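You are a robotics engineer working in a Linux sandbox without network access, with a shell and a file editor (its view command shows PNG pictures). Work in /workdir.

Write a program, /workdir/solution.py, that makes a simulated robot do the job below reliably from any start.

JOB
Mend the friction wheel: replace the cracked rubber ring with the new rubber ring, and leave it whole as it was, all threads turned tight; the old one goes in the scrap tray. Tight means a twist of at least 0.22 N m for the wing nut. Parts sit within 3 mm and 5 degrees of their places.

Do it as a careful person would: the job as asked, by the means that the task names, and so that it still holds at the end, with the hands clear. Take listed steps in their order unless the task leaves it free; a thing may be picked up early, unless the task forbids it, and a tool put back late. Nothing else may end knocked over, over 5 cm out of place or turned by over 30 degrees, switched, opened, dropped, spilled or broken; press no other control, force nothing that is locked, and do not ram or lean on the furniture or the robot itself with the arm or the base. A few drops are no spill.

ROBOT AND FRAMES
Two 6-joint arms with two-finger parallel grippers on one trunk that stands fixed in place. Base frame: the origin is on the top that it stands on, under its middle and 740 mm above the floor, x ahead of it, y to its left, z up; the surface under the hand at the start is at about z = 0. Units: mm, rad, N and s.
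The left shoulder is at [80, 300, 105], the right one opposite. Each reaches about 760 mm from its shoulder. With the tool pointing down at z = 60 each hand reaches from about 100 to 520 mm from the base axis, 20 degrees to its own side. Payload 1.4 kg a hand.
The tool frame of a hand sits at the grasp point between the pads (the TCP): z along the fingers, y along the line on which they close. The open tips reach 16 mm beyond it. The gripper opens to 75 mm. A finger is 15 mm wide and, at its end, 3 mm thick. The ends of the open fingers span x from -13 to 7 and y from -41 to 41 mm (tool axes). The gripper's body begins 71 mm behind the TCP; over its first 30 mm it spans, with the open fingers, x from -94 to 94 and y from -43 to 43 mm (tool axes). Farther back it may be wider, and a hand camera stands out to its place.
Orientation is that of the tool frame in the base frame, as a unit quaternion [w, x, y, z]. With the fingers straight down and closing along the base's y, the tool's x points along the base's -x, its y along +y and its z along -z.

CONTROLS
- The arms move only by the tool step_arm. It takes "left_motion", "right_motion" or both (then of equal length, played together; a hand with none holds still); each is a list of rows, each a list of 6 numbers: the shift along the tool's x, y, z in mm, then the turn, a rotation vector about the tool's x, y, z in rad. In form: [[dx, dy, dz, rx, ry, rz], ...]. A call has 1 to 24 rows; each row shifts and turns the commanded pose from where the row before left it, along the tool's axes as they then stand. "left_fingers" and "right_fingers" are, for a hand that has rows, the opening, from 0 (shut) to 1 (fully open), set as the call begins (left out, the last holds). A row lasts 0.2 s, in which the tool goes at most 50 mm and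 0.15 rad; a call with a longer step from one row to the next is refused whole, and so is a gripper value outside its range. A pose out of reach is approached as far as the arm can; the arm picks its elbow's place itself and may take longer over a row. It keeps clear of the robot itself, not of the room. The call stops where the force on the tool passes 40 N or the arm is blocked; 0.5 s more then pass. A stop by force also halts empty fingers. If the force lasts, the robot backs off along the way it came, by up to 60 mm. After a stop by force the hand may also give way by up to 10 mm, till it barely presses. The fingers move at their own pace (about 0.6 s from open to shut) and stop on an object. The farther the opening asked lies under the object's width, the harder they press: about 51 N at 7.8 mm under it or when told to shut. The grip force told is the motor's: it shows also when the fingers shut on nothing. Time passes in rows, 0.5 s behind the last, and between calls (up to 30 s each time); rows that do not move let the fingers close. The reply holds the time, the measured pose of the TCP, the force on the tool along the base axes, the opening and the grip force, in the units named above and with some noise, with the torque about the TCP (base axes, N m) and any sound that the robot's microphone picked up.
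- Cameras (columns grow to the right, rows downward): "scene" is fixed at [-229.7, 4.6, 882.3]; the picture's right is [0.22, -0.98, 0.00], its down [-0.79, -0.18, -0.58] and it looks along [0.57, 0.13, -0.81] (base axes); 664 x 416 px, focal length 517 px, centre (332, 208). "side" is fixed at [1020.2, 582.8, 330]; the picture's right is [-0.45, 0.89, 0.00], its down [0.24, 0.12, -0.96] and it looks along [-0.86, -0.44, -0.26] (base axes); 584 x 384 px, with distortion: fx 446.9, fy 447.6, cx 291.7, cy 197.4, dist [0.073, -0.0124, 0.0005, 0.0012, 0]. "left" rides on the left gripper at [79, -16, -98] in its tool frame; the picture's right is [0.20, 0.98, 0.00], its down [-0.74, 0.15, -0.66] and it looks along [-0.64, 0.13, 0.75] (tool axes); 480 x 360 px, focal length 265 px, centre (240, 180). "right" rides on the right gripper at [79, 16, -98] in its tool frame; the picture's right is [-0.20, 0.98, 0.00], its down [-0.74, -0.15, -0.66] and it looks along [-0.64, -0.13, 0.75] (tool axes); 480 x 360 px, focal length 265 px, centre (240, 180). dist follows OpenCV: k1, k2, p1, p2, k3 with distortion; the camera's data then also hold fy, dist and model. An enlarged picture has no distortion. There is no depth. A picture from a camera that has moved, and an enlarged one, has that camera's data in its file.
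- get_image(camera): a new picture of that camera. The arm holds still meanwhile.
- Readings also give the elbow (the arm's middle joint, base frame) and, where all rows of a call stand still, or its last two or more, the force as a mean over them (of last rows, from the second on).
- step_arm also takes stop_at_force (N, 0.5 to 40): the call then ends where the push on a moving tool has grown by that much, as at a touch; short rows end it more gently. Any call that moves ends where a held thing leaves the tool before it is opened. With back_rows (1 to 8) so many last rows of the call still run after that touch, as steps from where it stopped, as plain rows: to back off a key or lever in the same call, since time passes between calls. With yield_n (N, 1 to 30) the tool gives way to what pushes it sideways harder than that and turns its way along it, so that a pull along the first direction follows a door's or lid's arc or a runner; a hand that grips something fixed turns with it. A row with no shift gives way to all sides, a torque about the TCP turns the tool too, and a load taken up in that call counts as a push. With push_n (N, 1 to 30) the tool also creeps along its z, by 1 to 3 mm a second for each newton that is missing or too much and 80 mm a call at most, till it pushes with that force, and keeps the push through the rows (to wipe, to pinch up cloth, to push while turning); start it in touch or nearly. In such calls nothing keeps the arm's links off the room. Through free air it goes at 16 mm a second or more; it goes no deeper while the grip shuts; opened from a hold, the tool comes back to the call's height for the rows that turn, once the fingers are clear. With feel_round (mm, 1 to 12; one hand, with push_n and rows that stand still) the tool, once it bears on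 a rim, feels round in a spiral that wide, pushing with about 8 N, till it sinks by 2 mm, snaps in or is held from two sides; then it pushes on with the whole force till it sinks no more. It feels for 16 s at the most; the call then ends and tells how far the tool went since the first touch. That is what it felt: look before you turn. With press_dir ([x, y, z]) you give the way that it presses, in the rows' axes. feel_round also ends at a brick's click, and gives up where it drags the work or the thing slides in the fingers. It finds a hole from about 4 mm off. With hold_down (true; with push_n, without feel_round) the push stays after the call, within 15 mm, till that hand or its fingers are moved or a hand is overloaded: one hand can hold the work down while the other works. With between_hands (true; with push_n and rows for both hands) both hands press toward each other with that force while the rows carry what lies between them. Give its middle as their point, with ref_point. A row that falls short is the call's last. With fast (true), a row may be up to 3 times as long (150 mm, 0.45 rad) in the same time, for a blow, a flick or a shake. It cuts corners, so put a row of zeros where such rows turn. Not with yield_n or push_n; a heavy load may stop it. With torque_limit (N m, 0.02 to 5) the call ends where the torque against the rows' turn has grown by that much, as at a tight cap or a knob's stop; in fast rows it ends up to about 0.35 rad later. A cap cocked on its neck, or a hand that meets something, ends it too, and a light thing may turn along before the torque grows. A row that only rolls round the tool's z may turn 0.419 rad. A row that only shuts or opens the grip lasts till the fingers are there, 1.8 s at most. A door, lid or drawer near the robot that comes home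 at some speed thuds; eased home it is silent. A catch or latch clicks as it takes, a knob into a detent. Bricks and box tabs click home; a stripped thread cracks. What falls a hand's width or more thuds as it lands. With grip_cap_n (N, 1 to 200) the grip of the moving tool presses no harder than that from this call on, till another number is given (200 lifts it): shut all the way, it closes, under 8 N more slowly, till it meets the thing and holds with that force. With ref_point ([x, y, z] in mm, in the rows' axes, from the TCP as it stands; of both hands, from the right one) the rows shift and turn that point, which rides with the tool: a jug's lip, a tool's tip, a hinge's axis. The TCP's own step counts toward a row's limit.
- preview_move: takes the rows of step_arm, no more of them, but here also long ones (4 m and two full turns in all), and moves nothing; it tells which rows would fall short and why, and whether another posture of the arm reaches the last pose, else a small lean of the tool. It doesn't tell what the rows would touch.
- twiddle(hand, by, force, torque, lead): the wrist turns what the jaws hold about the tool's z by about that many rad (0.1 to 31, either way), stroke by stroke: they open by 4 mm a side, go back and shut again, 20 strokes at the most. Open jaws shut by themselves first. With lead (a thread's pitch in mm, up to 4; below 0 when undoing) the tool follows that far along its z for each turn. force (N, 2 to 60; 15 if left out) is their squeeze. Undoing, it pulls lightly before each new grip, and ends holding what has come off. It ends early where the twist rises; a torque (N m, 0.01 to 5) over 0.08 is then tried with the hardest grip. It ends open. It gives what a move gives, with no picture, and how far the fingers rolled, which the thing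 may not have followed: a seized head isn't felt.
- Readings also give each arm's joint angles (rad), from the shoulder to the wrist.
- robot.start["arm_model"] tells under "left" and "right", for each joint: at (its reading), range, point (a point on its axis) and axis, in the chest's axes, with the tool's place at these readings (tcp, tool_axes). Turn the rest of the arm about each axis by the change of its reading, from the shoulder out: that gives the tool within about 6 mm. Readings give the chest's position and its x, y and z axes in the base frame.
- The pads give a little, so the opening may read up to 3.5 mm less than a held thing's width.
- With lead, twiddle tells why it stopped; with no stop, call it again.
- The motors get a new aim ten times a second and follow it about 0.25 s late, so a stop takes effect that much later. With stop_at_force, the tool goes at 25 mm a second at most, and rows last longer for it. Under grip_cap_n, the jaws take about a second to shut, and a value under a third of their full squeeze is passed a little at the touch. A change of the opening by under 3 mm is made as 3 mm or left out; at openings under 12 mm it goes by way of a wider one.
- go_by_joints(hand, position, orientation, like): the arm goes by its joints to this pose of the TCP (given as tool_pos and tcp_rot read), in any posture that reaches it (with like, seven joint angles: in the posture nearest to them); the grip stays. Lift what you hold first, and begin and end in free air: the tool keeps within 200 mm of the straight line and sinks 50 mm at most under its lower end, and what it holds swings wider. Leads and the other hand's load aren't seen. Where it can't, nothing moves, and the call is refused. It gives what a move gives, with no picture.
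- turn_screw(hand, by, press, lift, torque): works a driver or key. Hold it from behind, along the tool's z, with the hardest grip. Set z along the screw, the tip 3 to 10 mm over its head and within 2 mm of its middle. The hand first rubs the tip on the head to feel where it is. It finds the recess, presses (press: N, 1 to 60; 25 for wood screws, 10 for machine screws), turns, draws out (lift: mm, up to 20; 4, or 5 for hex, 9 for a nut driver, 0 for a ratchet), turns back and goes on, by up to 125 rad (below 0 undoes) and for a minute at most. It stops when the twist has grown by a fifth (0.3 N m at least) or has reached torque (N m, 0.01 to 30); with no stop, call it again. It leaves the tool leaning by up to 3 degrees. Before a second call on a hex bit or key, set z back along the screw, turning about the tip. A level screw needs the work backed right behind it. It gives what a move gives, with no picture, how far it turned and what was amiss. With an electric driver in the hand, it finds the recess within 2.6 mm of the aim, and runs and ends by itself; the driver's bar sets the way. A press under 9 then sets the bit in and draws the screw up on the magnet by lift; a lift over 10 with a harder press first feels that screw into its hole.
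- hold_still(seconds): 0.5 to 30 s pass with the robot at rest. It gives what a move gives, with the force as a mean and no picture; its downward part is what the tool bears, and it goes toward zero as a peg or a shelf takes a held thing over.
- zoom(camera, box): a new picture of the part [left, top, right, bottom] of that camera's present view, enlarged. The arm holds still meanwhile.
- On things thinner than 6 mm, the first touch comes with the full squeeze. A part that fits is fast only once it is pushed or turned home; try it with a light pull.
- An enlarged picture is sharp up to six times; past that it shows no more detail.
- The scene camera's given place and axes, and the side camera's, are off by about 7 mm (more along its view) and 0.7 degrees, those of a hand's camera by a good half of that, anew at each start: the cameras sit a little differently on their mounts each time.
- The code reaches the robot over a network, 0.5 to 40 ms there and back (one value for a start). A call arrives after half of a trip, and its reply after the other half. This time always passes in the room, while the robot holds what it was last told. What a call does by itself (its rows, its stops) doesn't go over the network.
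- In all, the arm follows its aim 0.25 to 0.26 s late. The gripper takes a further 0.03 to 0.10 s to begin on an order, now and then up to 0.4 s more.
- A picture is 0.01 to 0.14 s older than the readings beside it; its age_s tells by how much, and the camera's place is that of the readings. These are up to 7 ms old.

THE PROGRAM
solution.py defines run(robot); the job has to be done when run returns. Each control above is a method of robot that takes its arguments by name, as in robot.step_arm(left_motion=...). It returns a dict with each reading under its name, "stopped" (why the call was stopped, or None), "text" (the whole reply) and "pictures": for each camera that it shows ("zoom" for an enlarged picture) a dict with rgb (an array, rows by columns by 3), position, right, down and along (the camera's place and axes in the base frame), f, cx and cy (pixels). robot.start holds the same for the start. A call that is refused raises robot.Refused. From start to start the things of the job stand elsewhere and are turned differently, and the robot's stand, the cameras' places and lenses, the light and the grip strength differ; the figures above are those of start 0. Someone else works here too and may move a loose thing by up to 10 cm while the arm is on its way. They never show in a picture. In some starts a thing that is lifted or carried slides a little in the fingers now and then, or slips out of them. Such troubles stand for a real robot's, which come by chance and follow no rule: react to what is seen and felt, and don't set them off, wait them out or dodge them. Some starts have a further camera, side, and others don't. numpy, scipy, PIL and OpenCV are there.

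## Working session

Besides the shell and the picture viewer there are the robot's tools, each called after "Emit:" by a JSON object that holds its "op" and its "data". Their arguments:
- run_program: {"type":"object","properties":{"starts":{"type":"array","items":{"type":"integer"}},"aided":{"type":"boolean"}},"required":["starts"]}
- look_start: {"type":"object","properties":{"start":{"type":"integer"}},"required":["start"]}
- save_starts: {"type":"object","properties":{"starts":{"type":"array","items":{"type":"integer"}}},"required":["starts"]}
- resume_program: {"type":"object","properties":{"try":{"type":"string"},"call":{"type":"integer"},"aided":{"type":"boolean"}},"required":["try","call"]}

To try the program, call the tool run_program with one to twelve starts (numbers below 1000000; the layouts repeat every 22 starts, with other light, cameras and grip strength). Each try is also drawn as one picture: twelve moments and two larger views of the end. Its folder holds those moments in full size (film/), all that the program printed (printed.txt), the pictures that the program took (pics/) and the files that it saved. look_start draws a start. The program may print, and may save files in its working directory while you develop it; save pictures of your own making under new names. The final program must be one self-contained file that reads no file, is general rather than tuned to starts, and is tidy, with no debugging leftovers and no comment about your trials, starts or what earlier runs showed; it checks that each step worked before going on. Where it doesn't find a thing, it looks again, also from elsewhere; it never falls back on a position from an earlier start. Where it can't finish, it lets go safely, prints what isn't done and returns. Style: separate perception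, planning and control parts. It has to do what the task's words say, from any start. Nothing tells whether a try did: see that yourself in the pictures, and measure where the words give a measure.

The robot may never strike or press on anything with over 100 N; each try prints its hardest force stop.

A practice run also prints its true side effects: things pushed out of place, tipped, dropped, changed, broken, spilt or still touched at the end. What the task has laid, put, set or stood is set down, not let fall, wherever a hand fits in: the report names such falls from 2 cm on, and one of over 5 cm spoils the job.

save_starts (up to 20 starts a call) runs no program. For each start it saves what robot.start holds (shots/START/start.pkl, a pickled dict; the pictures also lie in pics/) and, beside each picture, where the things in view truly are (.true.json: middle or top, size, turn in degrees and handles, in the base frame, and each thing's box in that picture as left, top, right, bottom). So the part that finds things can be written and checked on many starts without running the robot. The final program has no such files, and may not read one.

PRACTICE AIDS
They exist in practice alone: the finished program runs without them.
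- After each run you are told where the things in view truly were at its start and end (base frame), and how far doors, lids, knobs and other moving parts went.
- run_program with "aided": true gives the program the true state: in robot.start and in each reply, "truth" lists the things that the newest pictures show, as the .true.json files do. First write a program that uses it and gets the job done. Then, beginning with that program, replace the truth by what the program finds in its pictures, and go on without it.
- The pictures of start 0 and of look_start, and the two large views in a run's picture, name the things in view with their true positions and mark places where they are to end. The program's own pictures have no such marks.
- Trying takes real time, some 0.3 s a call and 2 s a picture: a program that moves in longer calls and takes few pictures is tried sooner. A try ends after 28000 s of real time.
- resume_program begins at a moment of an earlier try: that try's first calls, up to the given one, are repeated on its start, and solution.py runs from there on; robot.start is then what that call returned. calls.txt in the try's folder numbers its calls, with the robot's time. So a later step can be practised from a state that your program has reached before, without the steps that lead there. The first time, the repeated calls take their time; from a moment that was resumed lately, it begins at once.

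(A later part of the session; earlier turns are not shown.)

```bash
cd /workdir && cat src/p3.py
```

```text
# --------------------------------------------------------------------------------------
# Control: one arm with its camera
# --------------------------------------------------------------------------------------

TRAVEL_HEIGHT = 100.0
EMPTY_OPENING = 6.0


class Failed(Exception):
    """A step that could not be done."""


class Missed(Exception):
    """A step that went amiss and is worth another look and try."""


class Slipped(Missed):
    """A part has left the fingers at about this pose."""

    def __init__(self, name, pose):
        super().__init__(f"the {name} slipped out of the fingers")
        self.name, self.pose = name, pose


class Gone(Slipped):
    """A nut is no longer on its stud."""


class Link:
    """The robot and its latest readings."""

    def __init__(self, robot):
        self.robot, self.start, self.readings = robot, robot.start, robot.start

    def call(self, control, **arguments):
        reply = getattr(self.robot, control)(**arguments)
        DEBUG.log.append((control, arguments, reply))  # dev
        if "left_tool_pos" in reply:
            self.readings = reply
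        return reply


class Arm:
    """Poses here are the readings put right by what the hand's camera has seen.

    While the hand carries a thing, holds is its name and load is its pose in the tool's frame.
    The wrist meets its stop before the readings tell; spare_lean is the turn that is kept in hand for that.
    """

    def __init__(self, link, side):
        self.link, self.side = link, side
        start, first = link.start, link.start["pictures"][side]
        self.kinematics = Kinematics(start["arm_model"][side], frame(np.array(start["chest axes"]).T, start["chest position"]))
        self.balance = colour_balance(first["rgb"])
        self.lens = {key: first[key] for key in ("f", "cx", "cy", "right", "down", "along", "position")} | {"rgb": None}
        self.picture_size = np.array(first["rgb"].shape[1::-1])
        self.camera = invert(self.read_pose) @ Picture(first, self.balance).pose
        self.offsets, self.correction, self.spare_lean = np.zeros(6), np.eye(4), 0.05
        self.commanded = self.reached
        self.holds, self.load = None, np.eye(4)

    def reading(self, name):
        return self.link.readings[f"{self.side}_{name}"]

    @property
    def angles(self):
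        return np.array(self.reading("joint angles"))[JOINTS]

    @property
    def read_pose(self):
        w, x, y, z = self.reading("tcp_rot")
        return frame(Rotation.from_quat([x, y, z, w]).as_matrix(), self.reading("tool_pos"))

    @property
    def reached(self):
        return self.kinematics.inverse(self.read_pose, self.angles)

    @property
    def pose(self):
        return self.correction @ self.kinematics.forward(self.reached + self.offsets)

    @property
    def aim(self):
        return self.correction @ self.kinematics.forward(self.commanded + self.offsets)

    @property
    def position(self):
        return self.pose[:3, 3]

    @property
    def opening(self):
        return self.reading("opening")

    @property
    def twist(self):
        """The torque that resists a clockwise turn."""
        return self.reading("wrist_torque")[2]

    @property  # dev
    def force(self):  # dev
        return np.array(self.reading("contact_force"))  # dev

    def azimuth(self, point):
        return self.kinematics.azimuth(point)

    def look(self, about=None, size=0.0):
        """A picture of the hand's camera, enlarged to so many mm round a point if one is given."""
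        pose = self.pose
        if about is None:
            raw = self.link.call("get_image", camera=self.side)["pictures"][self.side]
        else:
            view = Picture(self.lens, self.balance, pose @ self.camera)
            share = np.clip(2 * view.focal * size / apply(invert(view.pose), about)[2] / self.picture_size[1], 1 / 6, 1)
            extent = share * self.picture_size / 2
            middle = np.clip(view.project(about), extent, self.picture_size - extent)
            box = [int(round(value)) for value in (*(middle - extent), *(middle + extent))]
            raw = self.link.call("zoom", camera=self.side, box=box)["pictures"]["zoom"]
        DEBUG.notes.append((len(DEBUG.log) - 1, pose @ self.camera, pose, self.opening, self.balance))  # dev
        return Picture(raw, self.balance, pose @ self.camera, gripper_hulls(pose, self.opening))

    def solve(self, target, angles=None, margin=0.01):
        """The angles to command for a pose, or None if it is out of reach."""
        kinematics = self.kinematics
        angles = kinematics.inverse(invert(self.correction) @ target, None if angles is None else angles + self.offsets)
        if angles is None or not kinematics.allows(angles - self.offsets, margin):
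            return None
        angles = angles - self.offsets
        strained = kinematics.inverse(kinematics.leaning(kinematics.forward(angles), -self.spare_lean), angles)
        return angles if kinematics.allows(strained, 0.0) else None

    def solve_leaning(self, target, angles):
        """As solve, but the tool may lean outwards as little as the reach asks."""
        for lean in np.r_[np.arange(0, 0.15, 0.015), np.arange(0.15, 0.8, 0.05)]:
            solved = self.solve(self.kinematics.leaning(target, lean), angles)
            if solved is not None:
                return solved
        raise Missed(f"the {self.side} arm can't reach {target[:3, 3].round()}")

    def follow(self, poses, opening=None, **options):
        """Plays one row a pose; returns why the robot stopped early, if it did."""
        rows, angles = [], self.commanded
        for pose in poses:
            previous, angles = angles, self.solve_leaning(pose, angles)
            rows += joint_rows(self.kinematics, previous, angles, options.get("fast"))
        if opening is not None:
            options[f"{self.side}_fingers"] = float(np.clip(opening / FULL_OPENING, 0, 1))
        stopped = None
        for first in range(0, len(rows), 24):
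            reply = self.link.call("step_arm", **{f"{self.side}_motion": rows[first:first + 24]}, **options)
            stopped = reply["stopped"] or ("out of reach" if "out of reach" in reply["text"] else None)
            if DEBUG.extra() and 'torque grew' not in (stopped or ''): DEBUG.p('TEXT', DEBUG.extra(), self.opening)  # dev
            if stopped:
                break
        self.commanded = self.reached if stopped else angles
        if self.holds and (self.opening < EMPTY_OPENING or "left the tool" in (stopped or "")):
            slip, self.holds = Slipped(self.holds, self.pose @ self.load), None
            DEBUG.p('SLIP', slip.name, DEBUG.desc(slip.pose), DEBUG.nut(self) if 'nut' in slip.name else DEBUG.truth(slip.name))  # dev
            raise slip
        return stopped

    def line(self, start, target, pace=30.0, swing=0.12):
        pivot = self.load[:3, 3] if self.holds else np.zeros(3)
        return straight_path(self.kinematics, start, target, pivot, pace, swing)

    def move(self, target, pace=30.0, rest=1, swing=0.12, **options):
        return self.follow(self.line(self.aim, target, pace, swing) + [target] * rest, **options)

    def trim(self, gain=0.6):
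        """In free air, takes the lag of the soft joints into the next command."""
        self.commanded = self.commanded + gain * (self.reached - self.commanded)

    def settle(self, target, tolerance=0.7, tries=4):
        gain = 0.8
        for _ in range(tries):
            before = self.position
            if np.linalg.norm(before - target[:3, 3]) < tolerance:
                return
            self.trim(gain)
            self.move(target, rest=0)
            gain = 1.5 if np.linalg.norm(self.position - before) < 0.4 else 0.8

    def rise(self, height=TRAVEL_HEIGHT):
        if self.position[2] < height - 5:
            self.move(shift(z=height - self.aim[2, 3]) @ self.aim, pace=15)
            self.trim()

    def travel(self, target, opening=None, roughly=False):
        """Goes up, across and down to a pose in free air; roughly, as far as the arm gets. Returns whether it got there."""
        self.rise()
        above = shift(z=max(0, TRAVEL_HEIGHT - target[2, 3])) @ target
        poses = self.line(self.aim, above) + [above]
        if target[2, 3] < TRAVEL_HEIGHT:
            poses += self.line(above, target, 20) + [target]
        stopped = self.follow(poses, None if self.holds else opening)
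        if stopped and not roughly:
            raise Missed(f"the arm was held up: {stopped}")
        self.trim()
        return not stopped

    def lower(self, target, beyond=20.0):
        """Goes down on a pose until something bears the tool; returns how far above the pose that was."""
        heights, aim = [self.position[2]], target
        for height in np.arange(self.aim[2, 3] - target[2, 3], -beyond, -3.5)[1:]:
            aim = shift(*at_height(target[:3, 3] - self.position, 0) / 2) @ aim
            self.move(shift(z=height) @ aim, rest=0)
            heights.append(self.position[2])
            if len(heights) > 3 and heights[-3] - heights[-1] < 1.5:
                break
        return heights[-1] - target[2, 3]

    def grasp(self, name, part, width, slack=3.5):
        """Shuts the fingers on a thing of about this width that lies at this pose."""
        opening = self.opening
        self.follow([self.aim] * 3, opening=0)
        if abs(self.opening - width) > slack:
            self.release(opening)
            raise Missed(f"the fingers didn't meet the {name}")
        self.holds, self.load = name, invert(self.pose) @ part

    def lift(self):
        """Raises the thing in the hand gently from where it lies, then up and level."""
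        self.move(shift(z=30) @ self.aim, pace=7, rest=0)
        held = self.aim @ self.load
        self.move(self.holding_at(flat(at_height(held[:3, 3], max(held[2, 3], TRAVEL_HEIGHT - GRIP_HEIGHT)), yaw_of(held))), pace=15)
        self.trim()

    def holding_at(self, pose):
        """The tool pose that puts the load at this pose."""
        return pose @ invert(self.load)

    def refit_load(self, fit, picture):
        seen = fit(picture, self.pose @ self.load)
        DEBUG.p('refit', None if seen is None else to_step(invert(self.pose @ self.load) @ seen) * [1, 1, 1, 57, 57, 57])  # dev
        if seen is not None:
            self.load = invert(self.pose) @ seen

    def release(self, opening):
        self.holds = None
        self.follow([self.aim] * 2, opening)
        self.commanded = self.reached

    def retreat(self):
        """Draws the hand back, high above its own side of the table."""
        self.travel(tool_down(self.kinematics.shoulder + [200, 0, 130], 0.0))
        self.travel(tool_down(self.kinematics.shoulder + [200, 0, 260], 0.0, 0.6))

    def calibrate_camera(self):
        """Finds where the camera sits on the hand from its view of the fingers."""
        for azimuth in np.array([0.0, 0.45, 0.9]) * -np.sign(self.kinematics.shoulder[1]):
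            self.travel(tool_down(self.kinematics.shoulder + 205 * direction(azimuth) + [0, 0, 120], azimuth), FULL_OPENING)
            picture = self.look(self.position, 42)
            picture.hulls = []
            fit = fit_outlines(picture, self.pose, finger_outlines(self.opening), [24, 14, 8, 4, 2], [6] * 3 + [0.002] * 3)
            DEBUG.p('camera', fit.support, fit.seen, (invert(fit.pose) @ picture.pose)[:3, 3])  # dev
            if fit.holds(0.6) and fit.support.min() >= 3:
                self.camera = invert(fit.pose) @ picture.pose
                return
        raise Failed(f"the {self.side} camera shows its fingers too poorly")

    def calibrate_joints(self, sightings, wheel):
        """Finds the joints' offsets that make all sightings show one level wheel; returns its pose."""
        camera = self.camera

        def unpack(x):
            place = flat(at_height(wheel[:3, 3], 0) + x[6:9] * [10, 10, 2], yaw_of(wheel) + x[9] * 0.1)
            return x[:6] * 0.05, place, frame(turn(x[10:] * 0.007), np.zeros(3)) @ camera

        def misfit(x):
            offsets, place, mount = unpack(x)
            errors = [to_step(invert(self.kinematics.forward(angles + offsets)) @ place @ invert(mount @ seen))
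                      for angles, seen in sightings]
            return np.r_[(np.array(errors) / [0.5, 0.5, 0.5, 0.004, 0.004, 0.004]).ravel(), x]

        result = least_squares(misfit, np.zeros(13), loss="soft_l1", f_scale=2.0)
        self.offsets, place, self.camera = unpack(result.x)
        drift = np.mean([self.kinematics.forward(angles) - self.kinematics.forward(angles + self.offsets) for angles, _ in sightings], 0)
        self.correction = shift(*drift[:2, 3], -place[2, 3])
        self.spare_lean = max(0.0, 0.55 * self.offsets[PITCH_JOINTS].sum())
        DEBUG.p('offsets', np.degrees(self.offsets), place[:3, 3], np.degrees(yaw_of(place)), 'rms', result.fun[:-13].reshape(-1, 6).std(0))  # dev
        return self.correction @ place


# --------------------------------------------------------------------------------------
# Control: turning a wing nut on its stud
# --------------------------------------------------------------------------------------

NUT_WIDTH = 14.7
ROLL_LIMIT = np.radians(110)
TIGHT_TWIST = 0.52


class Wrench:
    """Works a nut in half turns. Rolls count from the arm's azimuth, heights are those of the nut's underside."""

    def __init__(self, arm, name, stud, height):
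        self.arm, self.name, self.stud, self.height = arm, name, stud, height
        self.azimuth = arm.azimuth(stud)

    @property
    def roll(self):
        return wrap(heading_of(self.arm.aim) - self.azimuth)

    @property
    def nut(self):
        return flat(self.stud + [0, 0, self.height])

    def grip(self, roll, rise=0.0):
        """The fingers reach as low on the nut as the plate lets them."""
        return grip_from_above(self.nut, self.azimuth + roll, GRIP_HEIGHT + rise - min(self.height - NUT_SEAT, 2.5))

    def engage(self, near):
        """Looks how the wings stand and brings the open fingers down beside them, at a roll near this one."""
        arm = self.arm
        arm.release(NUT_OPENING)
        arm.travel(self.grip(near, 34))
        heights = []
        for _ in range(2):
            picture = arm.look(apply(self.nut, [0, 0, NUT_H]), 25)
            heights.append(nut_height(picture, self.stud))
            if heights[-1] is not None:
                self.height = np.clip(self.height, heights[-1] - self.stud[2] - 4, heights[-1] - self.stud[2] + 4)
            yaw = wing_yaw(picture, spot_nut(picture, self.nut[:3, 3], 6).pose, "goldness")
            DEBUG.p('wings', np.degrees(yaw), heights[-1], DEBUG.nut(arm))  # dev
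            roll = near + wrap(yaw - self.azimuth - near, np.pi)
            arm.move(self.grip(roll, 27))
            arm.trim()
        if not any(heights):
            raise Gone(self.name, self.nut)
        arm.move(self.grip(roll), pace=8)
        arm.settle(self.grip(roll), 1.5)

    def regrip(self, roll):
        """Lets go, rolls over the wings and comes down beside them."""
        above, turned, down = self.grip(self.roll, 32), self.grip(roll, 32), self.grip(roll)
        poses = [self.arm.aim] * 2 + [above] * 2 + self.arm.line(above, turned, swing=0.4) + [turned, self.grip(roll, 12), down]
        self.arm.follow(poses, NUT_OPENING, fast=True)
        DEBUG.state(self.arm, 'regrip', down[:3, 3], quiet=True)  # dev
        if np.linalg.norm(self.arm.position - down[:3, 3]) > 6.5:
            raise Missed(f"the fingers came down on {self.name}")
        self.arm.trim()

    def check_grip(self):
        if abs(self.arm.opening - NUT_WIDTH) > 3.5:
            raise Missed(f"the fingers lost {self.name}")

    def stroke(self, roll, swing, pull=0.0, **options):
        """Shuts the fingers and turns, with a pull at the end if one is asked."""
        start = self.roll
        poses = [self.arm.aim] * 2 + self.arm.line(self.grip(start), self.grip(roll), swing=swing)
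        stopped = self.arm.follow(poses + [self.grip(roll, pull)] * (2 if pull else 0), 0, fast=True, **options)
        DEBUG.state(self.arm, 'stroke %.1f' % self.height, self.grip(0.0)[:3, 3], quiet=True)  # dev
        self.check_grip()
        self.height = np.clip(self.height + PITCH * (self.roll - start) / (2 * np.pi), NUT_SEAT, STUD_TOP - 1.5)
        return stopped

    def comes_away(self, roll, swing):
        """Turns to a roll and pulls; returns whether the nut follows."""
        arm, start = self.arm, self.arm.position[2]
        self.stroke(roll, swing, pull=16)
        if arm.position[2] < start + 3.5:
            return False
        arm.move(self.grip(self.roll, 30))
        DEBUG.state(arm, 'long pull', self.grip(0.0)[:3, 3], quiet=True)  # dev
        self.check_grip()
        return arm.position[2] > self.grip(roll, 14)[2, 3]

    def undo(self):
        """Turns the nut until it comes away in the fingers. At the stud's end it may need no more than the pull."""
        self.engage(-0.3)
        free = (self.height > STUD_TOP - 4 and self.comes_away(self.roll, 0.14)) or self.comes_away(ROLL_LIMIT, 0.14)
        for _ in range(30):
            if free:
                self.arm.holds, self.arm.load = self.name, invert(self.grip(0.0)) @ facing(self.nut, self.azimuth)
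                return
            self.regrip(-np.pi / 2)
            free = self.comes_away(np.pi / 2, 0.38)
        raise Failed(f"{self.name} doesn't come off")

    def tighten(self):
        """From fingers beside the wings, turns the nut down until it is tight."""
        resisting = False
        for _ in range(80):
            if self.roll < (-ROLL_LIMIT if resisting else 0.05 - np.pi / 2):
                self.regrip(self.roll + np.pi)
            if resisting:
                self.stroke(self.roll - 0.06, 0.14)
                if self.arm.twist > TIGHT_TWIST:
                    return
                resisting = self.arm.twist > 0.18
            else:
                swing = 0.3 if self.height > NUT_SEAT + 1.5 else 0.14
                resisting = bool(self.stroke(-np.pi / 2, swing, torque_limit=0.22)) or self.arm.twist > 0.18
        raise Failed(f"{self.name} doesn't get tight")
```

```bash
cd /workdir && cat src/p0.py && sed -n 1,330p src/p1.py
```

```text
"""Replaces the rubber ring of the friction wheel.

One arm undoes the three wing nuts, parks them and the clamp plate on the table, lays the
cracked ring in the scrap tray, seats the new ring, and puts the plate and the nuts back.
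The other arm only helps to search, and fetches the new ring if that lies out of reach.

Units are mm, rad, N and N m. A pose is a 4 x 4 matrix. The origin of a part lies in the
middle of its underside; that of the wheel lies on the table, with x towards a stud.
"""
import itertools
from collections import namedtuple
from contextlib import suppress
from copy import copy
from functools import cached_property, partial

import cv2
import numpy as np
from scipy.optimize import least_squares
from scipy.spatial.transform import Rotation

# --------------------------------------------------------------------------------------
# Dimensions
# --------------------------------------------------------------------------------------

DISC_R, DISC_TOP = 68.0, 30.0
STUD_ANGLES = np.arange(3) * 2 * np.pi / 3
STUDS = 45.0 * np.stack([np.cos(STUD_ANGLES), np.sin(STUD_ANGLES), np.zeros(3)], 1)
STUD_R, STUD_TOP, STUD_TOP_R, PITCH = 4.0, 58.5, 3.1, 1.25
STUD_HEAD = np.array([(STUD_R, 57.4), (STUD_TOP_R, STUD_TOP)])
RING_R, RING_WALL_R, RING_H = 76.0, 68.0, 16.0
RING_SECTION = np.array([(60, 0.7), (60.7, 0), (70, 0), (73.2, 1.6), (75.2, 4.5), (76, 8),
                         (75.2, 11.5), (73.2, 14.4), (70, 16), (60.7, 16), (60, 15.3)])
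PLATE_SEAT = DISC_TOP + RING_H
PLATE_R, PLATE_H, PLATE_EDGE, HOLE_R = 68.0, 2.5, 1.5, 4.7
HUB_R, HUB_BORE, HUB_TOP = 12.45, 9.3, 20.6
NUT_SEAT = PLATE_SEAT + PLATE_H
NUT_R, NUT_FOOT_R, NUT_BORE, NUT_H, WING_R = 6.7, 7.7, 4.4, 10.0, 18.0
WING = np.array([(6.5, 10.2), (11.2, 18), (14.8, 20), (17.7, 18.4), (WING_R, 13), (13.2, 4.9), (7, 3)])
WING_CREST = np.array([(8.5, 12.5), (10, 15), (11.5, 17.5), (13.2, 18.5), (15, 19.5), (16.2, 18.5)])
TRAY_HALF, TRAY_FLOOR, TRAY_RIM = 100.0, 4.0, 30.0
TRAY_SECTION = np.array([(95, 0), (TRAY_HALF, TRAY_RIM)])
TIP, FULL_OPENING = 16.0, 75.0


# --------------------------------------------------------------------------------------
# Geometry
# --------------------------------------------------------------------------------------

def frame(rotation, position):
    pose = np.eye(4)
    pose[:3, :3], pose[:3, 3] = rotation, position
    return pose


def apply(pose, points):
    return np.asarray(points, float) @ pose[:3, :3].T + pose[:3, 3]


def invert(pose):
    return frame(pose[:3, :3].T, -pose[:3, :3].T @ pose[:3, 3])


def turn(vector):
    return cv2.Rodrigues(np.asarray(vector, float))[0]


def from_step(step):
    return frame(turn(step[3:6]), step[:3])


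def to_step(pose):
    return np.r_[pose[:3, 3], Rotation.from_matrix(pose[:3, :3]).as_rotvec()]


def shift(x=0.0, y=0.0, z=0.0):
    return frame(np.eye(3), [x, y, z])


def spin(angle):
    return frame(turn([0, 0, angle]), [0, 0, 0])


def flat(position, yaw=0.0):
    return frame(turn([0, 0, yaw]), position)


def at_height(point, height):
    return np.array([point[0], point[1], height], float)


def facing(pose, yaw):
    """This pose turned about its own z to a yaw."""
    return pose @ spin(yaw - yaw_of(pose))


def tool_down(position, heading, lean=0.0):
    """A tool that points down, its camera facing the heading and its fingers leaning that way."""
    return frame(turn([0, 0, heading]) @ turn([0, -lean, 0]) @ np.diag([-1.0, 1.0, -1.0]), position)


def yaw_of(pose):
    return np.arctan2(pose[1, 0], pose[0, 0])


def tilt_of(pose):
    return np.arccos(np.clip(pose[2, 2], -1, 1))


def heading_of(tool):
    return np.arctan2(-tool[0, 1], tool[1, 1])


def wrap(angle, period=2 * np.pi):
    return (angle + period / 2) % period - period / 2


def direction(angle):
    return np.stack([np.cos(angle), np.sin(angle), np.zeros_like(angle)], -1)


def apart(first, second):
    """The level distance between points."""
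    return np.linalg.norm(np.asarray(first)[..., :2] - np.asarray(second)[..., :2], axis=-1)


def orthonormal(matrix):
    u, _, v = np.linalg.svd(matrix)
    return u @ v


# --------------------------------------------------------------------------------------
# Perception: pictures
# --------------------------------------------------------------------------------------

TABLE_COLOUR = np.array([0.82, 1.0, 1.17])
FINGER_HULLS = (
    np.array([(6, 0, 16), (6, 2.5, 15), (-5, 0, 16), (-15.5, 0, 5), (-25, 0, -8), (6, 8.5, -14),
              (6, 11, -27), (12, 0, -27), (-38, 0, -30)]),
    np.array([(6, 11, -27), (12, 0, -27), (-38, 0, -30), (-55, 0, -68), (20, 0, -68), (20, 16, -70), (0, 40, -66)]))
PALM_HULL = np.array([(x, y, z) for x, z in ((-26, -66), (10, -90)) for y in (-110, 110)])


def gripper_hulls(tool, opening):
    fingers = [(hull + [0, opening / 2, 0]) * [1, side, 1] for hull in FINGER_HULLS for side in (-1, 1)]
    return [apply(tool, hull) for hull in fingers + [PALM_HULL]]


def ring_hulls(pose, section=RING_SECTION):
    sections = [apply(pose @ spin(angle), np.insert(section, 1, 0, 1)) for angle in np.linspace(0, 2 * np.pi, 25)]
    return [np.r_[first, second] for first, second in zip(sections, sections[1:])]


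def round_hull(centre, *levels):
    """The hull of circles round an upright axis, each given by radius and height."""
    return np.concatenate([radius * direction(np.arange(16) * np.pi / 8) + at_height(centre, height) for radius, height in levels])


def nut_hulls(pose):
    wings = [[(side * radius, y, height) for radius, height in WING for y in (-1.5, 1.5)] for side in (-1, 1)]
    return [apply(pose, hull) for hull in wings + [round_hull((0, 0), (NUT_FOOT_R, 0), (NUT_R, NUT_H))]]


def colour_balance(rgb):
    """Gains that take a camera's colour cast away, judged by the table, the bluest large thing."""
    pixels = cv2.GaussianBlur(rgb.astype(np.float32), (0, 0), 2)[::4, ::4].reshape(-1, 3)
    pixels = pixels[pixels[:, 2] > 80]
    blueness = (pixels[:, 2] - pixels[:, 0]) / (pixels[:, 2] + pixels[:, 0])
    table = np.median(pixels[blueness > np.percentile(blueness, 80)], 0)
    return (TABLE_COLOUR * table[1] / table).astype(np.float32)


class Picture:
    """A picture with its camera's pose and the convex hulls that block its view.

    Its properties are maps of one feature each.
    """

    def __init__(self, raw, balance, pose=None, hulls=()):
        self.rgb, self.balance = raw["rgb"], balance
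        self.focal = raw["f"]
        self.centre = np.array([raw["cx"], raw["cy"]]) - 0.5
        axes = orthonormal(np.stack([raw["right"], raw["down"], raw["along"]], 1))
        self.pose = frame(axes, raw["position"]) if pose is None else pose
        self.hulls = list(hulls)

    @property
    def eye(self):
        return self.pose[:3, 3]

    def past(self, hulls):
        """This picture with more hulls in its way."""
        other = copy(self)
        other.hulls = self.hulls + hulls
        vars(other).pop("hidden", None)
        return other

    def project(self, points):
        local = apply(invert(self.pose), points)
        return self.centre + self.focal * local[..., :2] / np.maximum(local[..., 2:], 1e-3)

    def sample(self, feature, pixels):
        """A feature at these pixels; NaN outside the picture."""
        grid = np.clip(pixels, -9, 9000).astype(np.float32)
        values = cv2.remap(getattr(self, feature).astype(np.float32), grid.reshape(len(grid), -1, 2), None,
                           cv2.INTER_LINEAR, borderMode=cv2.BORDER_CONSTANT, borderValue=float("nan"))
        return values.reshape(grid.shape[:-1])

    def shows(self, mask, points):
        """Whether these points of the room appear within a mask and clear of the gripper."""
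        pixels = self.project(points)
        return (self.sample(mask, pixels) > 0.5) & (self.sample("hidden", pixels) < 0.5)

    def sees(self, points):
        return self.sample("hidden", self.project(points)) < 0.5

    @cached_property
    def smooth(self):
        return cv2.GaussianBlur(self.rgb.astype(np.float32), (0, 0), 0.7) * self.balance

    @cached_property
    def value(self):
        return self.smooth.max(2) / 100

    @cached_property
    def brightness(self):
        return np.log(self.smooth.mean(2) + 10)

    @cached_property
    def goldness(self):
        return np.clip(self.smooth[..., :2].min(2) - self.smooth[..., 2], 0, None) / 100

    @cached_property
    def blueness(self):
        return (self.smooth[..., 2] - self.smooth[..., 0]) / (self.smooth[..., 2] + self.smooth[..., 0] + 10)

    @cached_property
    def greyness(self):
        return np.clip(1 - np.maximum(self.blueness / 0.15, -self.blueness / 0.22), 0, 1) * ~self.black

    @cached_property
    def redness(self):
        return (self.smooth[..., 0] - self.smooth[..., 1:].max(2)) / (self.smooth[..., 0] + 20)

    @cached_property
    def unlike_brown(self):
        return self.brightness + 3 * np.abs(self.blueness + 0.07)

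    @cached_property
    def gold(self):
        return (self.goldness * 100 / (self.smooth[..., :2].max(2) + 20) > 0.27) & ~self.red

    @cached_property
    def red(self):
        return self.redness > 0.35

    @cached_property
    def table_value(self):
        blue = (self.blueness > 0.11) & (self.value > 0.7)
        return np.median(self.value[blue]) if blue.mean() > 0.02 else 1.5

    @cached_property
    def table(self):
        return (self.blueness > 0.105) & (self.value > 0.55 * self.table_value) & (self.value < 1.6 * self.table_value)

    @cached_property
    def black(self):
        return (self.value < 0.5 * self.table_value) & (self.blueness < 0.09) & ~self.red

    @cached_property
    def brown(self):
        dull = (self.value > 0.42 * self.table_value) & (self.value < 1.25 * self.table_value)
        return dull & (self.blueness < -0.02) & ~self.red & ~self.gold

    @cached_property
    def hidden(self):
        mask = np.zeros(self.rgb.shape[:2], np.uint8)
        for hull in self.hulls:
            cv2.fillConvexPoly(mask, cv2.convexHull(self.project(hull).round().astype(np.int32)), 1)
        size = 2 * int(1 + self.focal / 250) + 1
        return cv2.dilate(mask, np.ones((size, size), np.uint8))


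# --------------------------------------------------------------------------------------
# Perception: fitting the outlines of a part to the edges in a picture
# --------------------------------------------------------------------------------------

# At an outline, the feature rises outwards (sign 1), falls (-1) or does either (0).
Outline = namedtuple("Outline", "points along outward feature sign threshold")
Edge = namedtuple("Edge", "feature sign threshold")


class Fit(namedtuple("Fit", "pose support seen")):
    """A part's pose and, for each outline, how many points met an edge and how many were in view."""

    def holds(self, share=0.5, least=30):
        return self.support.sum() >= max(least, share * self.seen.sum())


def circle(centre, radius, count, edge):
    outward = direction(np.arange(count) * 2 * np.pi / count)
    return Outline(np.asarray(centre) + radius * outward, np.cross([0, 0, 1.0], outward), outward, *edge)


def segment(start, end, outward, count, edge):
    start, end = np.asarray(start, float), np.asarray(end, float)
    along = np.tile((end - start) / np.linalg.norm(end - start), (count, 1))
    return Outline(np.linspace(start, end, count), along, np.tile(np.asarray(outward, float), (count, 1)), *edge)


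def silhouette(centre, section, eye, outer, count, edge):
    """The outer or inner silhouette, seen from the eye, of a round part with this (radius, height) section."""
    outline, eye = circle(centre, 0, count, edge), eye - centre
    angles = np.arctan2(section[:, 0] - (outline.outward @ eye)[:, None], eye[2] - section[:, 1])
    radii, heights = section[angles.argmax(1) if outer else angles.argmin(1)].T
    return outline._replace(points=outline.points + outline.outward * radii[:, None] + np.outer(heights, [0, 0, 1]))


def find_edges(picture, pose, outline, reach):
    """The strongest edge within so many pixels across each point of an outline."""
    at = picture.project(apply(pose, outline.points))
    tangent = picture.project(apply(pose, outline.points + 0.1 * outline.along)) - at
    normal = tangent[:, ::-1] * [1, -1] / (np.linalg.norm(tangent, axis=1, keepdims=True) + 1e-9)
    outward = picture.project(apply(pose, outline.points + 0.1 * outline.outward)) - at
    normal *= np.sign((outward * normal).sum(1, keepdims=True))
    offsets = np.arange(-reach - 1, reach + 1.01, 0.5)
    profile = picture.sample(outline.feature, at[:, None] + offsets[:, None] * normal[:, None])
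    slope = np.nan_to_num(profile[:, 4:] - profile[:, :-4])
    slope = slope * outline.sign if outline.sign else np.abs(slope)
    rows, best = np.arange(len(at)), slope.argmax(1)
    peak = np.clip(best, 1, slope.shape[1] - 2)
    before, top, after = (slope[rows, peak + k] for k in (-1, 0, 1))
    fraction = np.clip(0.25 * (before - after) / np.minimum(before - 2 * top + after, -1e-9), -0.5, 0.5)
    edges = at + (offsets[peak + 2] + fraction)[:, None] * normal
    visible = picture.sample("hidden", at) < 0.1
    found = visible & (best == peak) & (top > outline.threshold) & (picture.sample("hidden", edges) < 0.1)
    return visible, found, edges, normal


def fit_outlines(picture, pose, outlines, reaches, freedom):
    """Refines a pose; freedom is how far it may be off along and about its own axes."""
    freedom, step = np.asarray(freedom, float), np.zeros(6)
    points = np.concatenate([outline.points for outline in outlines])

    def misfit(trial):
        return ((picture.project(apply(pose @ from_step(trial * freedom), points)) - edges) * normals).sum(1)

    for reach in reaches:
        matches = [find_edges(picture, pose @ from_step(step * freedom), outline, reach) for outline in outlines]
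        visible, found, edges, normals = (np.concatenate(column) for column in zip(*matches))
        for scale in np.geomspace(reach / 2, max(0.4, reach / 8), 6):
            error = misfit(step)
            slopes = np.stack([(misfit(step + 1e-4 * unit) - error) / 1e-4 for unit in np.eye(6)], 1) * found[:, None]
            weighted = slopes.T / (scale ** 2 + error ** 2)
            step = step - np.linalg.solve(weighted @ slopes + np.eye(6), weighted @ error + step)
    starts = np.cumsum([0] + [len(outline.points) for outline in outlines[:-1]])
    close = found & (np.abs(misfit(step)) < 1.0)
    DEBUG.fit = (picture, pose @ from_step(step * freedom), outlines)  # dev
    return Fit(pose @ from_step(step * freedom), np.add.reduceat(close * 1, starts), np.add.reduceat(visible * 1, starts))


def finger_outlines(opening):
    edges = [((4.2, 0, 16), (-3.3, 0, 16), (0, 0, 1)), ((-6.3, 0, 14.5), (-14.8, 0, 5.5), (-1, 0, 1)),
             ((-16.6, 0, 3), (-24.2, 0, -7.4), (-1, 0, 0.6)), ((5.8, 4.1, 8.8), (5.6, 8.2, -12.8), (0, 1, 0))]
    offset = np.array([0, opening / 2, 0])
    return [segment((start + offset) * mirror, (end + offset) * mirror, outward * mirror, 12, Edge("value", 1, 0.08))
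            for start, end, outward in edges for mirror in np.array([(1, -1, 1), (1, 1, 1)])]


ANY_EDGE = Edge("brightness", 0, 0.08)
INTO_GOLD, OUT_OF_GOLD = Edge("goldness", 1, 0.15), Edge("goldness", -1, 0.15)


def plate_outlines(height=0.0):
    return [circle((0, 0, height + PLATE_EDGE), PLATE_R, 160, OUT_OF_GOLD),
            circle((0, 0, height + HUB_TOP), HUB_BORE, 48, ANY_EDGE),
            circle((0, 0, height + HUB_TOP), HUB_R, 48, ANY_EDGE)]


def hole_outlines(eye):
    section = np.array([(HOLE_R, 0), (HOLE_R, PLATE_H)])
    return [silhouette(stud, section, eye, False, 32, INTO_GOLD) for stud in STUDS]


def stud_outlines(studs=range(3)):
    return [circle(STUDS[k] + [0, 0, STUD_TOP], STUD_TOP_R, 24, ANY_EDGE) for k in studs]


def stud_head_outlines(stud, eye):
    """The flanks and the far side of a stud's head, against the plate."""
    edge, away = Edge("blueness", -1, 0.08), direction(np.arctan2(*(stud - eye)[1::-1]))
    head = silhouette(stud, STUD_HEAD, eye, True, 48, edge)
    far = head.outward @ away > 0
    sides = np.outer([1, -1], np.cross(away, [0, 0, 1]))
    return [Outline(head.points[far], head.along[far], head.outward[far], *edge)] + [
        segment(at_height(stud + STUD_R * side, STUD_TOP - 5), at_height(stud + STUD_R * side, STUD_TOP - 1), side, 6, edge)
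        for side in sides]


def wheel_outlines(nuts):
    """The wheel with its plate on and tight nuts on these studs."""
    return (plate_outlines(PLATE_SEAT) + stud_outlines(k for k in range(3) if k not in nuts)
            + [circle(STUDS[k] + [0, 0, NUT_SEAT + NUT_H], NUT_R, 32, INTO_GOLD) for k in nuts])


def ring_outlines(eye, mask):
    feature = "value" if mask == "black" else "unlike_brown"
    return [silhouette(np.zeros(3), RING_SECTION, eye, sign > 0, 120, Edge(feature, sign, 0.14)) for sign in (1, -1)]


# --------------------------------------------------------------------------------------
# Perception: finding the things
# --------------------------------------------------------------------------------------

CELL = 5.0
GRID = np.stack(np.meshgrid(np.arange(0, 900, CELL), np.arange(-750, 750, CELL), [0.0], indexing="ij"), -1)[:, :, 0]
Spot = namedtuple("Spot", "pose score")


def from_above(picture, mask, height):
    """A mask as it lies on the table's grid, for things at this height."""
    points = GRID + [0, 0, height]
    steep = apart(points, picture.eye) < 3.5 * (picture.eye[2] - height)
    return picture.shows(mask, points) & steep


def spot_round(picture, height, bands, spokes=24):
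    """The middle of the round thing that best shows each band's mask at that band's radius."""
    maps = {mask: from_above(picture, mask, height) for _, mask in bands}
    votes = np.zeros(GRID.shape[:2], np.float32)
    for way in direction(np.arange(spokes) * 2 * np.pi / spokes)[:, :2]:
        votes += np.all([np.roll(maps[mask], -np.round(radius * way / CELL).astype(int), (0, 1)) for radius, mask in bands], 0)
    votes = cv2.GaussianBlur(votes, (0, 0), 1.0) / spokes
    best = np.unravel_index(votes.argmax(), votes.shape)
    return Spot(flat(GRID[best]), votes[best])


def spot_wheel(picture):
    return spot_round(picture, PLATE_SEAT, [(28, "gold"), (60, "gold"), (90, "table")])


def spot_plate(picture):
    return spot_round(picture, PLATE_H, [(28, "gold"), (60, "gold"), (78, "table")])


def spot_ring(picture, mask):
    return spot_round(picture, RING_H / 2, [(38, "table"), (RING_WALL_R, mask), (97, "table")])


def spot_tray(picture):
    """The square that holds the most red and the least bare table."""
    red, table = from_above(picture, "red", TRAY_RIM / 2), from_above(picture, "table", TRAY_RIM / 2)
    evidence = red.astype(np.float32) - table
    x, y = np.meshgrid(*[np.arange(-30, 31) * CELL] * 2, indexing="ij")
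    best = Spot(None, -np.inf)
    for yaw in np.radians(np.arange(0, 90, 5)):
        extent = np.maximum(abs(x * np.cos(yaw) + y * np.sin(yaw)), abs(y * np.cos(yaw) - x * np.sin(yaw)))
        square = (extent < TRAY_HALF + CELL).astype(np.float32)
        scores = cv2.filter2D(evidence, -1, square / square.sum(), borderType=cv2.BORDER_CONSTANT)
        at = np.unravel_index(scores.argmax(), scores.shape)
```

```bash
cd /workdir && sed -n 330,545p src/p1.py; cat dev/mods.py; cat dev/t_u.py | head -40; cat dev/ed.py
```

```text
        at = np.unravel_index(scores.argmax(), scores.shape)
        if scores[at] > best.score:
            best = Spot(flat(GRID[at], yaw), scores[at])
    return best


def stud_yaw(picture, pose, height):
    """The turn of a plate that lays its three studs, holes or nuts on what isn't gold."""
    marks = np.concatenate([circle(stud + [0, 0, height], radius, 12, ANY_EDGE).points for stud in STUDS for radius in (2, 4)])
    yaws = np.radians(np.arange(120.0))
    points = np.array([apply(pose @ spin(yaw), marks) for yaw in yaws])
    hits = (picture.sees(points) & ~picture.shows("gold", points)).sum(1)
    return yaws[np.convolve(np.tile(hits, 3), np.ones(5), "same")[120:240].argmax()]


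def best_guess(score, mean, spread, count=1200, rounds=10):
    """Narrows a cloud of guesses down to the one that scores best."""
    noise = np.random.default_rng(0).standard_normal((rounds, count, len(mean)))
    for scatter in noise:
        guesses = mean + spread * scatter
        best = guesses[np.argsort(score(guesses))[-count // 25:]]
        mean, spread = best.mean(0), 0.3 * np.asarray(spread) + best.std(0)
    return mean


def rough_round(picture, near, mask, inside, outside):
    """The pose, level or not, of a round part that shows a mask at some radii and not at others."""
    points = np.concatenate([circle(np.zeros(3), radius, 24, ANY_EDGE).points for radius in inside + outside])
    weights = np.repeat([1 / len(inside)] * len(inside) + [-0.7 / len(outside)] * len(outside), 24)

    def score(steps):
        turned = np.einsum("nij,pj->npi", Rotation.from_rotvec(steps[:, 3:]).as_matrix(), points)
        return picture.shows(mask, turned + steps[:, None, :3]) @ weights - 10 * (steps[:, 3:] ** 2).sum(1)

    return from_step(best_guess(score, np.r_[at_height(near[:3, 3], 25), 0, 0, 0], [30, 30, 20, 0.2, 0.2, 0]))


def find_wheel(picture, near):
    """The whole wheel, nuts on."""
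    outlines, freedom = wheel_outlines(range(3)), [10, 10, 10, 0.07, 0.07, 0.1]
    pose = fit_outlines(picture, near, outlines[:1], [28, 20, 12, 5], [12, 12, 10, 0.07, 0.07, 0]).pose
    pose = pose @ spin(stud_yaw(picture, pose, NUT_SEAT + NUT_H))
    pose = fit_outlines(picture, pose, outlines[:1] + outlines[3:], [10, 5], freedom).pose
    fit = fit_outlines(picture, pose, outlines, [3, 2], freedom)
    return fit.pose if fit.holds(0.55, 120) else None


def fit_plate(picture, pose, slack=4.0):
    """The plate keeps its yaw unless two of its holes show."""
    eye, freedom = apply(invert(pose), picture.eye), [slack] * 3 + [slack / 80] * 3
    rim = fit_outlines(picture, pose, plate_outlines()[:1], [4 * slack, 2 * slack, 4], freedom[:5] + [0]).pose
    turned = rim @ spin(wrap(stud_yaw(picture, rim, PLATE_EDGE), 2 * np.pi / 3))
    fit = fit_outlines(picture, turned, plate_outlines() + hole_outlines(eye), [4, 3, 2], freedom)
    if not fit.holds(0.45, 100):
        return None
    return fit.pose if (fit.support[3:] > 8).sum() >= 2 else facing(fit.pose, yaw_of(pose))


def find_plate(picture, near):
    return fit_plate(picture, rough_round(picture, near, "gold", [30, 63], [73]))


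def fit_ring(picture, pose, mask, slack=4.0):
    for reaches in ([3 * slack, 1.5 * slack], [4, 2]):
        outlines = ring_outlines(apply(invert(pose), picture.eye), mask)
        fit = fit_outlines(picture, pose, outlines, reaches, [slack] * 3 + [slack / 100] * 2 + [0])
        pose = fit.pose
    return pose if fit.holds(0.5, 60) else None


def find_ring(picture, near, mask):
    return fit_ring(picture, rough_round(picture, near, mask, [63, 73], [50, 86]) @ shift(z=-RING_H / 2), mask, 6.0)


def find_tray(picture, pose):
    for reaches in ([30, 15], [6, 3]):
        sides = silhouette(np.zeros(3), TRAY_SECTION, apply(invert(pose), picture.eye), True, 4, ANY_EDGE)
        outlines = [segment(middle - 80 * along, middle + 80 * along, outward, 30, Edge("redness", -1, 0.15))
                    for middle, along, outward in zip(*sides[:3])]
        fit = fit_outlines(picture, pose, outlines, reaches, [15, 15, 7, 0.015, 0.015, 0.09])
        pose = fit.pose
    return pose if (fit.support >= 6).sum() >= 3 and fit.holds(0.6) else None


def wing_yaw(picture, nut, feature):
    """The turn of an upright nut that lays the crests of its wings on the least of a background's feature."""
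    crests = np.array([(side * radius, y, height) for radius, height in WING_CREST for side in (-1, 1) for y in (-1, 0, 1)])
    yaws = np.radians(np.arange(0, 180, 3.0))
    points = np.array([apply(nut @ spin(yaw), crests) for yaw in yaws])
    values = picture.sample(feature, picture.project(points))
    background = np.nanmedian(values)
    evidence = np.where(picture.sees(points), background - values, 0).sum(1)
    return yaws[np.convolve(np.tile(evidence, 3), np.ones(3), "same")[60:120].argmax()]


def nut_outlines(outer=ANY_EDGE, inner=ANY_EDGE):
    """The edges of a nut's top face; its flanks mirror what is round it."""
    return [circle((0, 0, NUT_H), NUT_R, 60, outer), circle((0, 0, NUT_H), NUT_BORE, 40, inner)]


def patch(middle, extent, cell):
    steps = np.arange(-extent, extent + cell / 2, cell)
    return np.stack(np.meshgrid(steps, steps, [0.0], indexing="ij"), -1)[:, :, 0] + middle


def grey_at(picture, points):
    return np.nan_to_num(picture.sample("greyness", picture.project(points))) * picture.sees(points)


def band_mean(image, inner, outer, cell):
    """For each cell of an image, the mean between two distances round it."""
    radius = apart(patch(np.zeros(3), cell * np.ceil(outer / cell), cell), [0, 0])
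    band = ((radius >= inner) & (radius < outer)).astype(np.float32)
    return cv2.filter2D(image.astype(np.float32), -1, band / band.sum())


def spot_nut(picture, near, within):
    """The upright nut that shows best within so far of a place: a grey top round a bore."""
    points = patch(near + [0, 0, NUT_H], within + 12, 0.7)
    grey = grey_at(picture, points)
    scores = band_mean(grey, NUT_BORE + 0.5, NUT_R - 0.5, 0.7) - band_mean(grey, NUT_R + 1, NUT_R + 4, 0.7)
    scores *= (apart(points, near) < within) * band_mean(picture.sees(points), 0, NUT_R + 4, 0.7)
    best = np.unravel_index(scores.argmax(), scores.shape)
    return Spot(flat(at_height(points[best], near[2])), scores[best])


def find_nut(picture, near, within):
    """A nut standing on the table, with x along its wings."""
    spot = spot_nut(picture, near, within)
    if spot.score < 0.3:
        return None
    outlines = nut_outlines(Edge("blueness", 1, 0.04), Edge("blueness", -1, 0.04))
    fit = fit_outlines(picture, spot.pose, outlines, [5, 3, 2], [2, 2, 1, 0, 0, 0])
    return fit.pose @ spin(wing_yaw(picture, fit.pose, "blueness")) if fit.holds(0.35, 25) else None


def nut_height(picture, stud):
    """How high the underside of the nut on a stud is; None if the stud is bare."""
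    spot = spot_nut(picture, at_height(stud, (NUT_SEAT + STUD_TOP) / 2), 8)
    top = apply(spot.pose, [0, 0, NUT_H])
    drop = (picture.eye[2] - top[2]) * apart(picture.eye, stud) / apart(picture.eye, top)
    return picture.eye[2] - drop - NUT_H if spot.score > 0.54 else None


def spot_stray_nut(picture, near, within):
    """The lone grey patch that shows best within so far of a point of the ground."""
    points = patch(near + [0, 0, 8], within + 40, 2.0)
    grey, seen = grey_at(picture, points), band_mean(picture.sees(points), 26, 36, 2.0)
    scores = band_mean(grey, 0, 10, 2.0) + band_mean(grey, 0, 20, 2.0) - 4 * band_mean(grey, 26, 36, 2.0) / (seen + 0.01)
    scores *= (apart(points, near) < within) & (seen > 0.2)
    best = np.unravel_index(scores.argmax(), scores.shape)
    return Spot(flat(at_height(points[best], near[2])), scores[best])


def grounded(nut):
    """A nut's pose, moved up or down till it touches the table."""
    return shift(z=-np.concatenate(nut_hulls(nut))[:, 2].min()) @ nut


# A nut comes to rest upright, on its flank, on the tips of its wings, or upside down.
NUT_RESTS = [grounded(from_step([0, 0, 0, tilt, 0, 0]) @ shift(z=-NUT_H)) for tilt in np.radians([0, 99, 119, 180])]


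def nut_image(pose, eye, cell):
    """Where on the ground a nut looks grey from an eye; a standing one does so only with the faces that look up."""
    size, hulls, shades = int(35 / cell), nut_hulls(pose), [1, 1, 1]
    if abs(pose[2, 2]) > 0.99:
        outer, height, edge = (NUT_R, NUT_H, slice(0, 8)) if pose[2, 2] > 0 else (NUT_FOOT_R, 0, slice(8, None))
        face, bore = (apply(pose, round_hull((0, 0), (radius, height))) for radius in (outer, NUT_BORE))
        hulls, shades = hulls + [face, bore, hulls[0][edge], hulls[1][edge]], [0.25, 0.25, 0.25, 1, 0.25, 1, 1]
    image = np.zeros((2 * size + 1, 2 * size + 1), np.float32)
    for hull, shade in zip(hulls, shades):
        ground = hull + (hull - eye) * hull[:, 2:] / (eye[2] - hull[:, 2:])
        cv2.fillConvexPoly(image, cv2.convexHull((ground[:, 1::-1] / cell + size).round().astype(np.int32)), shade)
    return image


def match_nut(picture, ground, cell=0.7):
    """The resting nut near a point of the ground that is most like what is grey there."""
    points, places = patch(ground, 35 + 14, cell), patch(ground, 14, cell)
    seen, grey = picture.sees(points).astype(np.float32), grey_at(picture, points).astype(np.float32)
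    best = Spot(None, -np.inf)
    for pose in [spin(yaw) @ rest for rest in NUT_RESTS for yaw in np.radians(np.arange(0, 360, 5))]:
        image = nut_image(pose, picture.eye - ground, cell)
        overlap, weight = cv2.matchTemplate(grey, image, cv2.TM_CCORR), cv2.matchTemplate(seen, image ** 2, cv2.TM_CCORR)
        scores = overlap / np.sqrt(np.maximum(weight, 0.7 * np.sum(image ** 2)))
        at = np.unravel_index(scores.argmax(), scores.shape)
        if scores[at] > best.score:
            best = Spot(shift(*places[at]) @ pose, scores[at])
    return best._replace(score=best.score / (np.linalg.norm(grey[apart(points, best.pose[:3, 3]) < 30]) + 1))


def fit_held_nut(picture, pose):
    """A nut between the fingers, which fix its place along y."""
    pose = fit_outlines(picture, pose, nut_outlines(), [30, 15, 6], [3, 0.3, 2, 0, 0, 0]).pose
    fit = fit_outlines(picture, pose, nut_outlines(), [5, 2], [2, 0.3, 2, 0, 0.05, 0])
    return fit.pose if fit.holds(0.45, 30) else None


def fit_stud(picture, stud):
    """The place of a bare stud that stands out of the plate."""
    outlines = stud_head_outlines(np.zeros(3), picture.eye - stud)
    fit = fit_outlines(picture, flat(stud), outlines, [picture.focal / 50, picture.focal / 150 + 1, 2], [2, 2, 0, 0, 0, 0])
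    return fit.pose[:3, 3] if fit.holds(0.55, 20) else None


# For each large thing: how it is spotted from afar, and how and from what height its pose is found.
Finder = namedtuple("Finder", "spot find height", defaults=[220.0])
RING_MASKS = {"old ring": "brown", "new ring": "black"}
FINDERS = {"wheel": Finder(spot_wheel, find_wheel), "plate": Finder(spot_plate, find_plate), "tray": Finder(spot_tray, find_tray, 300.0),
           **{name: Finder(partial(spot_ring, mask=mask), partial(find_ring, mask=mask)) for name, mask in RING_MASKS.items()}}
import pickle,sys,json,glob,os
import numpy as np
exec(open("/workdir/dev/dbg.py").read())
for f in sorted(glob.glob('/workdir/src/p*.py')): exec(compile(open(f).read(),f,'exec'))
np.set_printoptions(precision=2,suppress=True,linewidth=200)
def pics(run,side='left'):
    L=pickle.load(open(f'/workdir/runs/{run}/log.pkl','rb'));N=pickle.load(open(f'/workdir/runs/{run}/notes.pkl','rb'))
    out=[]
    for n in N:
        i,pose,tool,op=n[:4]
        bal=n[4] if len(n)>4 else colour_balance(pickle.load(open('/workdir/shots/14/start.pkl','rb'))['pictures']['left']['rgb'])
        raw=list(L[i][2]['pictures'].values())[0]
        p=Picture(raw,bal,pose,gripper_hulls(tool,op));p.tool=tool;p.index=i;p.truth=L[i][2].get('truth');out.append(p)
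    return out
def ck(run,name): return pickle.load(open(f'/workdir/runs/{run}/ck_{name}.pkl','rb'))[1]
def draw(p,items,scale=2):
    im=cv2.resize(p.rgb[...,::-1],None,fx=scale,fy=scale,interpolation=cv2.INTER_CUBIC)
    for pts,col in items:
        pts=np.asarray(pts,float);uv=(p.project(pts) if pts.shape[-1]==3 else pts)
        for u in np.clip((uv.reshape(-1,2)+.5)*scale-.5,-99,9999): cv2.circle(im,(int(u[0]*8),int(u[1]*8)),8,col,-1,cv2.LINE_AA,3)
    return im
def drawfit(scale=2):
    p,pose,os_=DEBUG.fit
    return draw(p,[(apply(pose,o.points),(0,0,255)) for o in os_],scale)
def grid(ims,cols,out='/workdir/dev/a.png'):
    h=max(i.shape[0] for i in ims);w=max(i.shape[1] for i in ims)
    M=np.zeros(((len(ims)+cols-1)//cols*h,cols*w,3),np.uint8)
    for k,i in enumerate(ims): M[k//cols*h:k//cols*h+i.shape[0],k%cols*w:k%cols*w+i.shape[1]]=i
    cv2.imwrite(out,M)
def shot(s):
    S=pickle.load(open(f'/workdir/shots/{s}/start.pkl','rb'))
    T={t['name']:t for c in glob.glob(f'/workdir/shots/{s}/pics/*.true.json') for t in json.load(open(c))['things']}
    return S,T
exec(open('/workdir/dev/mods.py').read())
def load(run,n):
    ck=pickle.load(open(f'/workdir/runs/{run}/ck_{n}.pkl','rb'))
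    table=Table.__new__(Table);table.__dict__.update(ck['table'])
    a=Arm.__new__(Arm);kin=Kinematics.__new__(Kinematics);kin.__dict__.update(ck['arm'].pop('kin'));a.__dict__.update(ck['arm']);a.kinematics=kin
    return a,table
if __name__=='__main__':
  arm,table=load('028_start5',5)
  print(arm.kinematics.shoulder,{k:v[:3,3] for k,v in table.things.items()})
  for yaw in (15,195):
    nut=shift(272,304,0)@spin(np.radians(yaw))@NUT_RESTS[3]
    table.things['nut 1']=nut
    tool=righting_grip(nut).tool
    print(yaw,np.degrees(yaw_of(nut)),np.degrees(heading_of(tool)),[arm.solve(shift(z=r)@p) is not None for p in (tool,righted(tool)) for r in (-5,80)],table.corridor_room('nut 1',nut[:3,3],heading_of(tool)))
def sub(f,a,b):
    f='/workdir/src/'+f+'.py';s=open(f).read();assert s.count(a)==1,(f,a,s.count(a));open(f,'w').write(s.replace(a,b))
def between(f,a,b,new):
    f='/workdir/src/'+f+'.py';s=open(f).read();assert s.count(a)==1,(a,s.count(a));i=s.index(a);j=s.index(b,i+1);open(f,'w').write(s[:i]+new+s[j:])
```

```bash
cd /workdir && ls runs | grep 032; grep -n -E "set down|MISSED|FAILED|stray|search" runs/032_start78/out.txt | cut -c1-260 | head -40; sed -n 395,412p runs/032_start78/calls.txt | cut -c1-200
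```

```text
032_start74
032_start75
032_start76
032_start77
032_start78
032_start79
032_start80
032_start81
032_start82
032_start83
032_start84
032_start85
48:[76 155s] set down nut 1 gap -1.1  o 14.4 F [-1.  -0.8  7.2] T 0.01 p [288.3 304.8  15.1] h 0 None
82:[126 274s] set down nut 2 gap 0.1  o 14.2 F [ 2.  -0.7  6.3] T -0.01 p [294.8 160.   17.5] h -0 None
116:[175 392s] set down nut 3 gap 1.5  o 14.2 F [-1.6  1.   4.9] T 0.01 p [370.  105.3  19.5] h -0 None
123:[204 421s] set down plate gap 0.6  o 26.1 F [0.9 0.2 0.8] T -0.03 p [361.6 410.3  21.6] h 0 []
198:[372 671s] search nut 2 0.42 0.76 [317.4 206.6   0. ] yaw 120 tilt 0.0 []
199:[395 698s] stray 0.73 [4.9 2.1] lean -0.30 room 3 gap -0.2  o 47.9 F [-2.5  1.5  6.1] T -0.07 p [320.5 207.2  16.6] h -130 None
200:[399 704s] stray up  o 34.8 F [-0.2 -0.1 -1.1] T -0.02 p [305.2 203.6  98.2] h -129 None
201:[405 713s] set down nut 2 gap 16.1  o 34.8 F [ 0.6 -3.2  8.9] T -0.2 p [276.9 198.9  33.1] h -0 None
202:[405 713s] MISSED the nut 2 didn't come to rest on the table
203:[412 721s] set down nut 2 gap 15.8  o 34.8 F [ 2.2 -4.  10. ] T -0.19 p [277.4 198.6  32.8] h -0 None
204:[412 721s] MISSED the nut 2 didn't come to rest on the table
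205:[419 728s] set down nut 2 gap 15.3  o 34.8 F [ 0.9 -2.6 10.2] T -0.15 p [277.7 198.6  32.2] h -0 None
206:[419 728s] MISSED the nut 2 didn't come to rest on the table
207:[424 734s] set down nut 2 gap 19.4  o 34.8 F [ 0.8 -1.7  6.8] T -0.13 p [277.6 199.3  36.4] h 0 None
208:[424 734s] MISSED the nut 2 didn't come to rest on the table
209:[429 740s] set down nut 2 gap 20.3  o 34.8 F [ 0.8 -2.4  8.2] T -0.12 p [277.3 199.8  37.3] h 0 None
210:[429 740s] MISSED the nut 2 didn't come to rest on the table
211:[434 746s] set down nut 2 gap 19.1  o 34.8 F [ 1.6 -1.7  7.1] T -0.13 p [277.6 199.3  36.1] h -0 None
212:[434 746s] MISSED the nut 2 didn't come to rest on the table
213:[434 746s] FAILED the nut 2 didn't come to rest on the table
395 698.1 s step_arm
396 699.1 s step_arm
397 700.6 s step_arm
398 702.1 s step_arm
399 704.1 s step_arm
400 709.6 s step_arm
401 710.3 s step_arm
402 711.0 s step_arm
403 711.8 s step_arm
404 712.5 s step_arm
405 713.2 s step_arm
406 715.2 s step_arm
407 717.2 s step_arm
408 717.9 s step_arm
409 718.6 s step_arm
410 719.3 s step_arm
411 720.1 s step_arm
412 720.8 s step_arm
```

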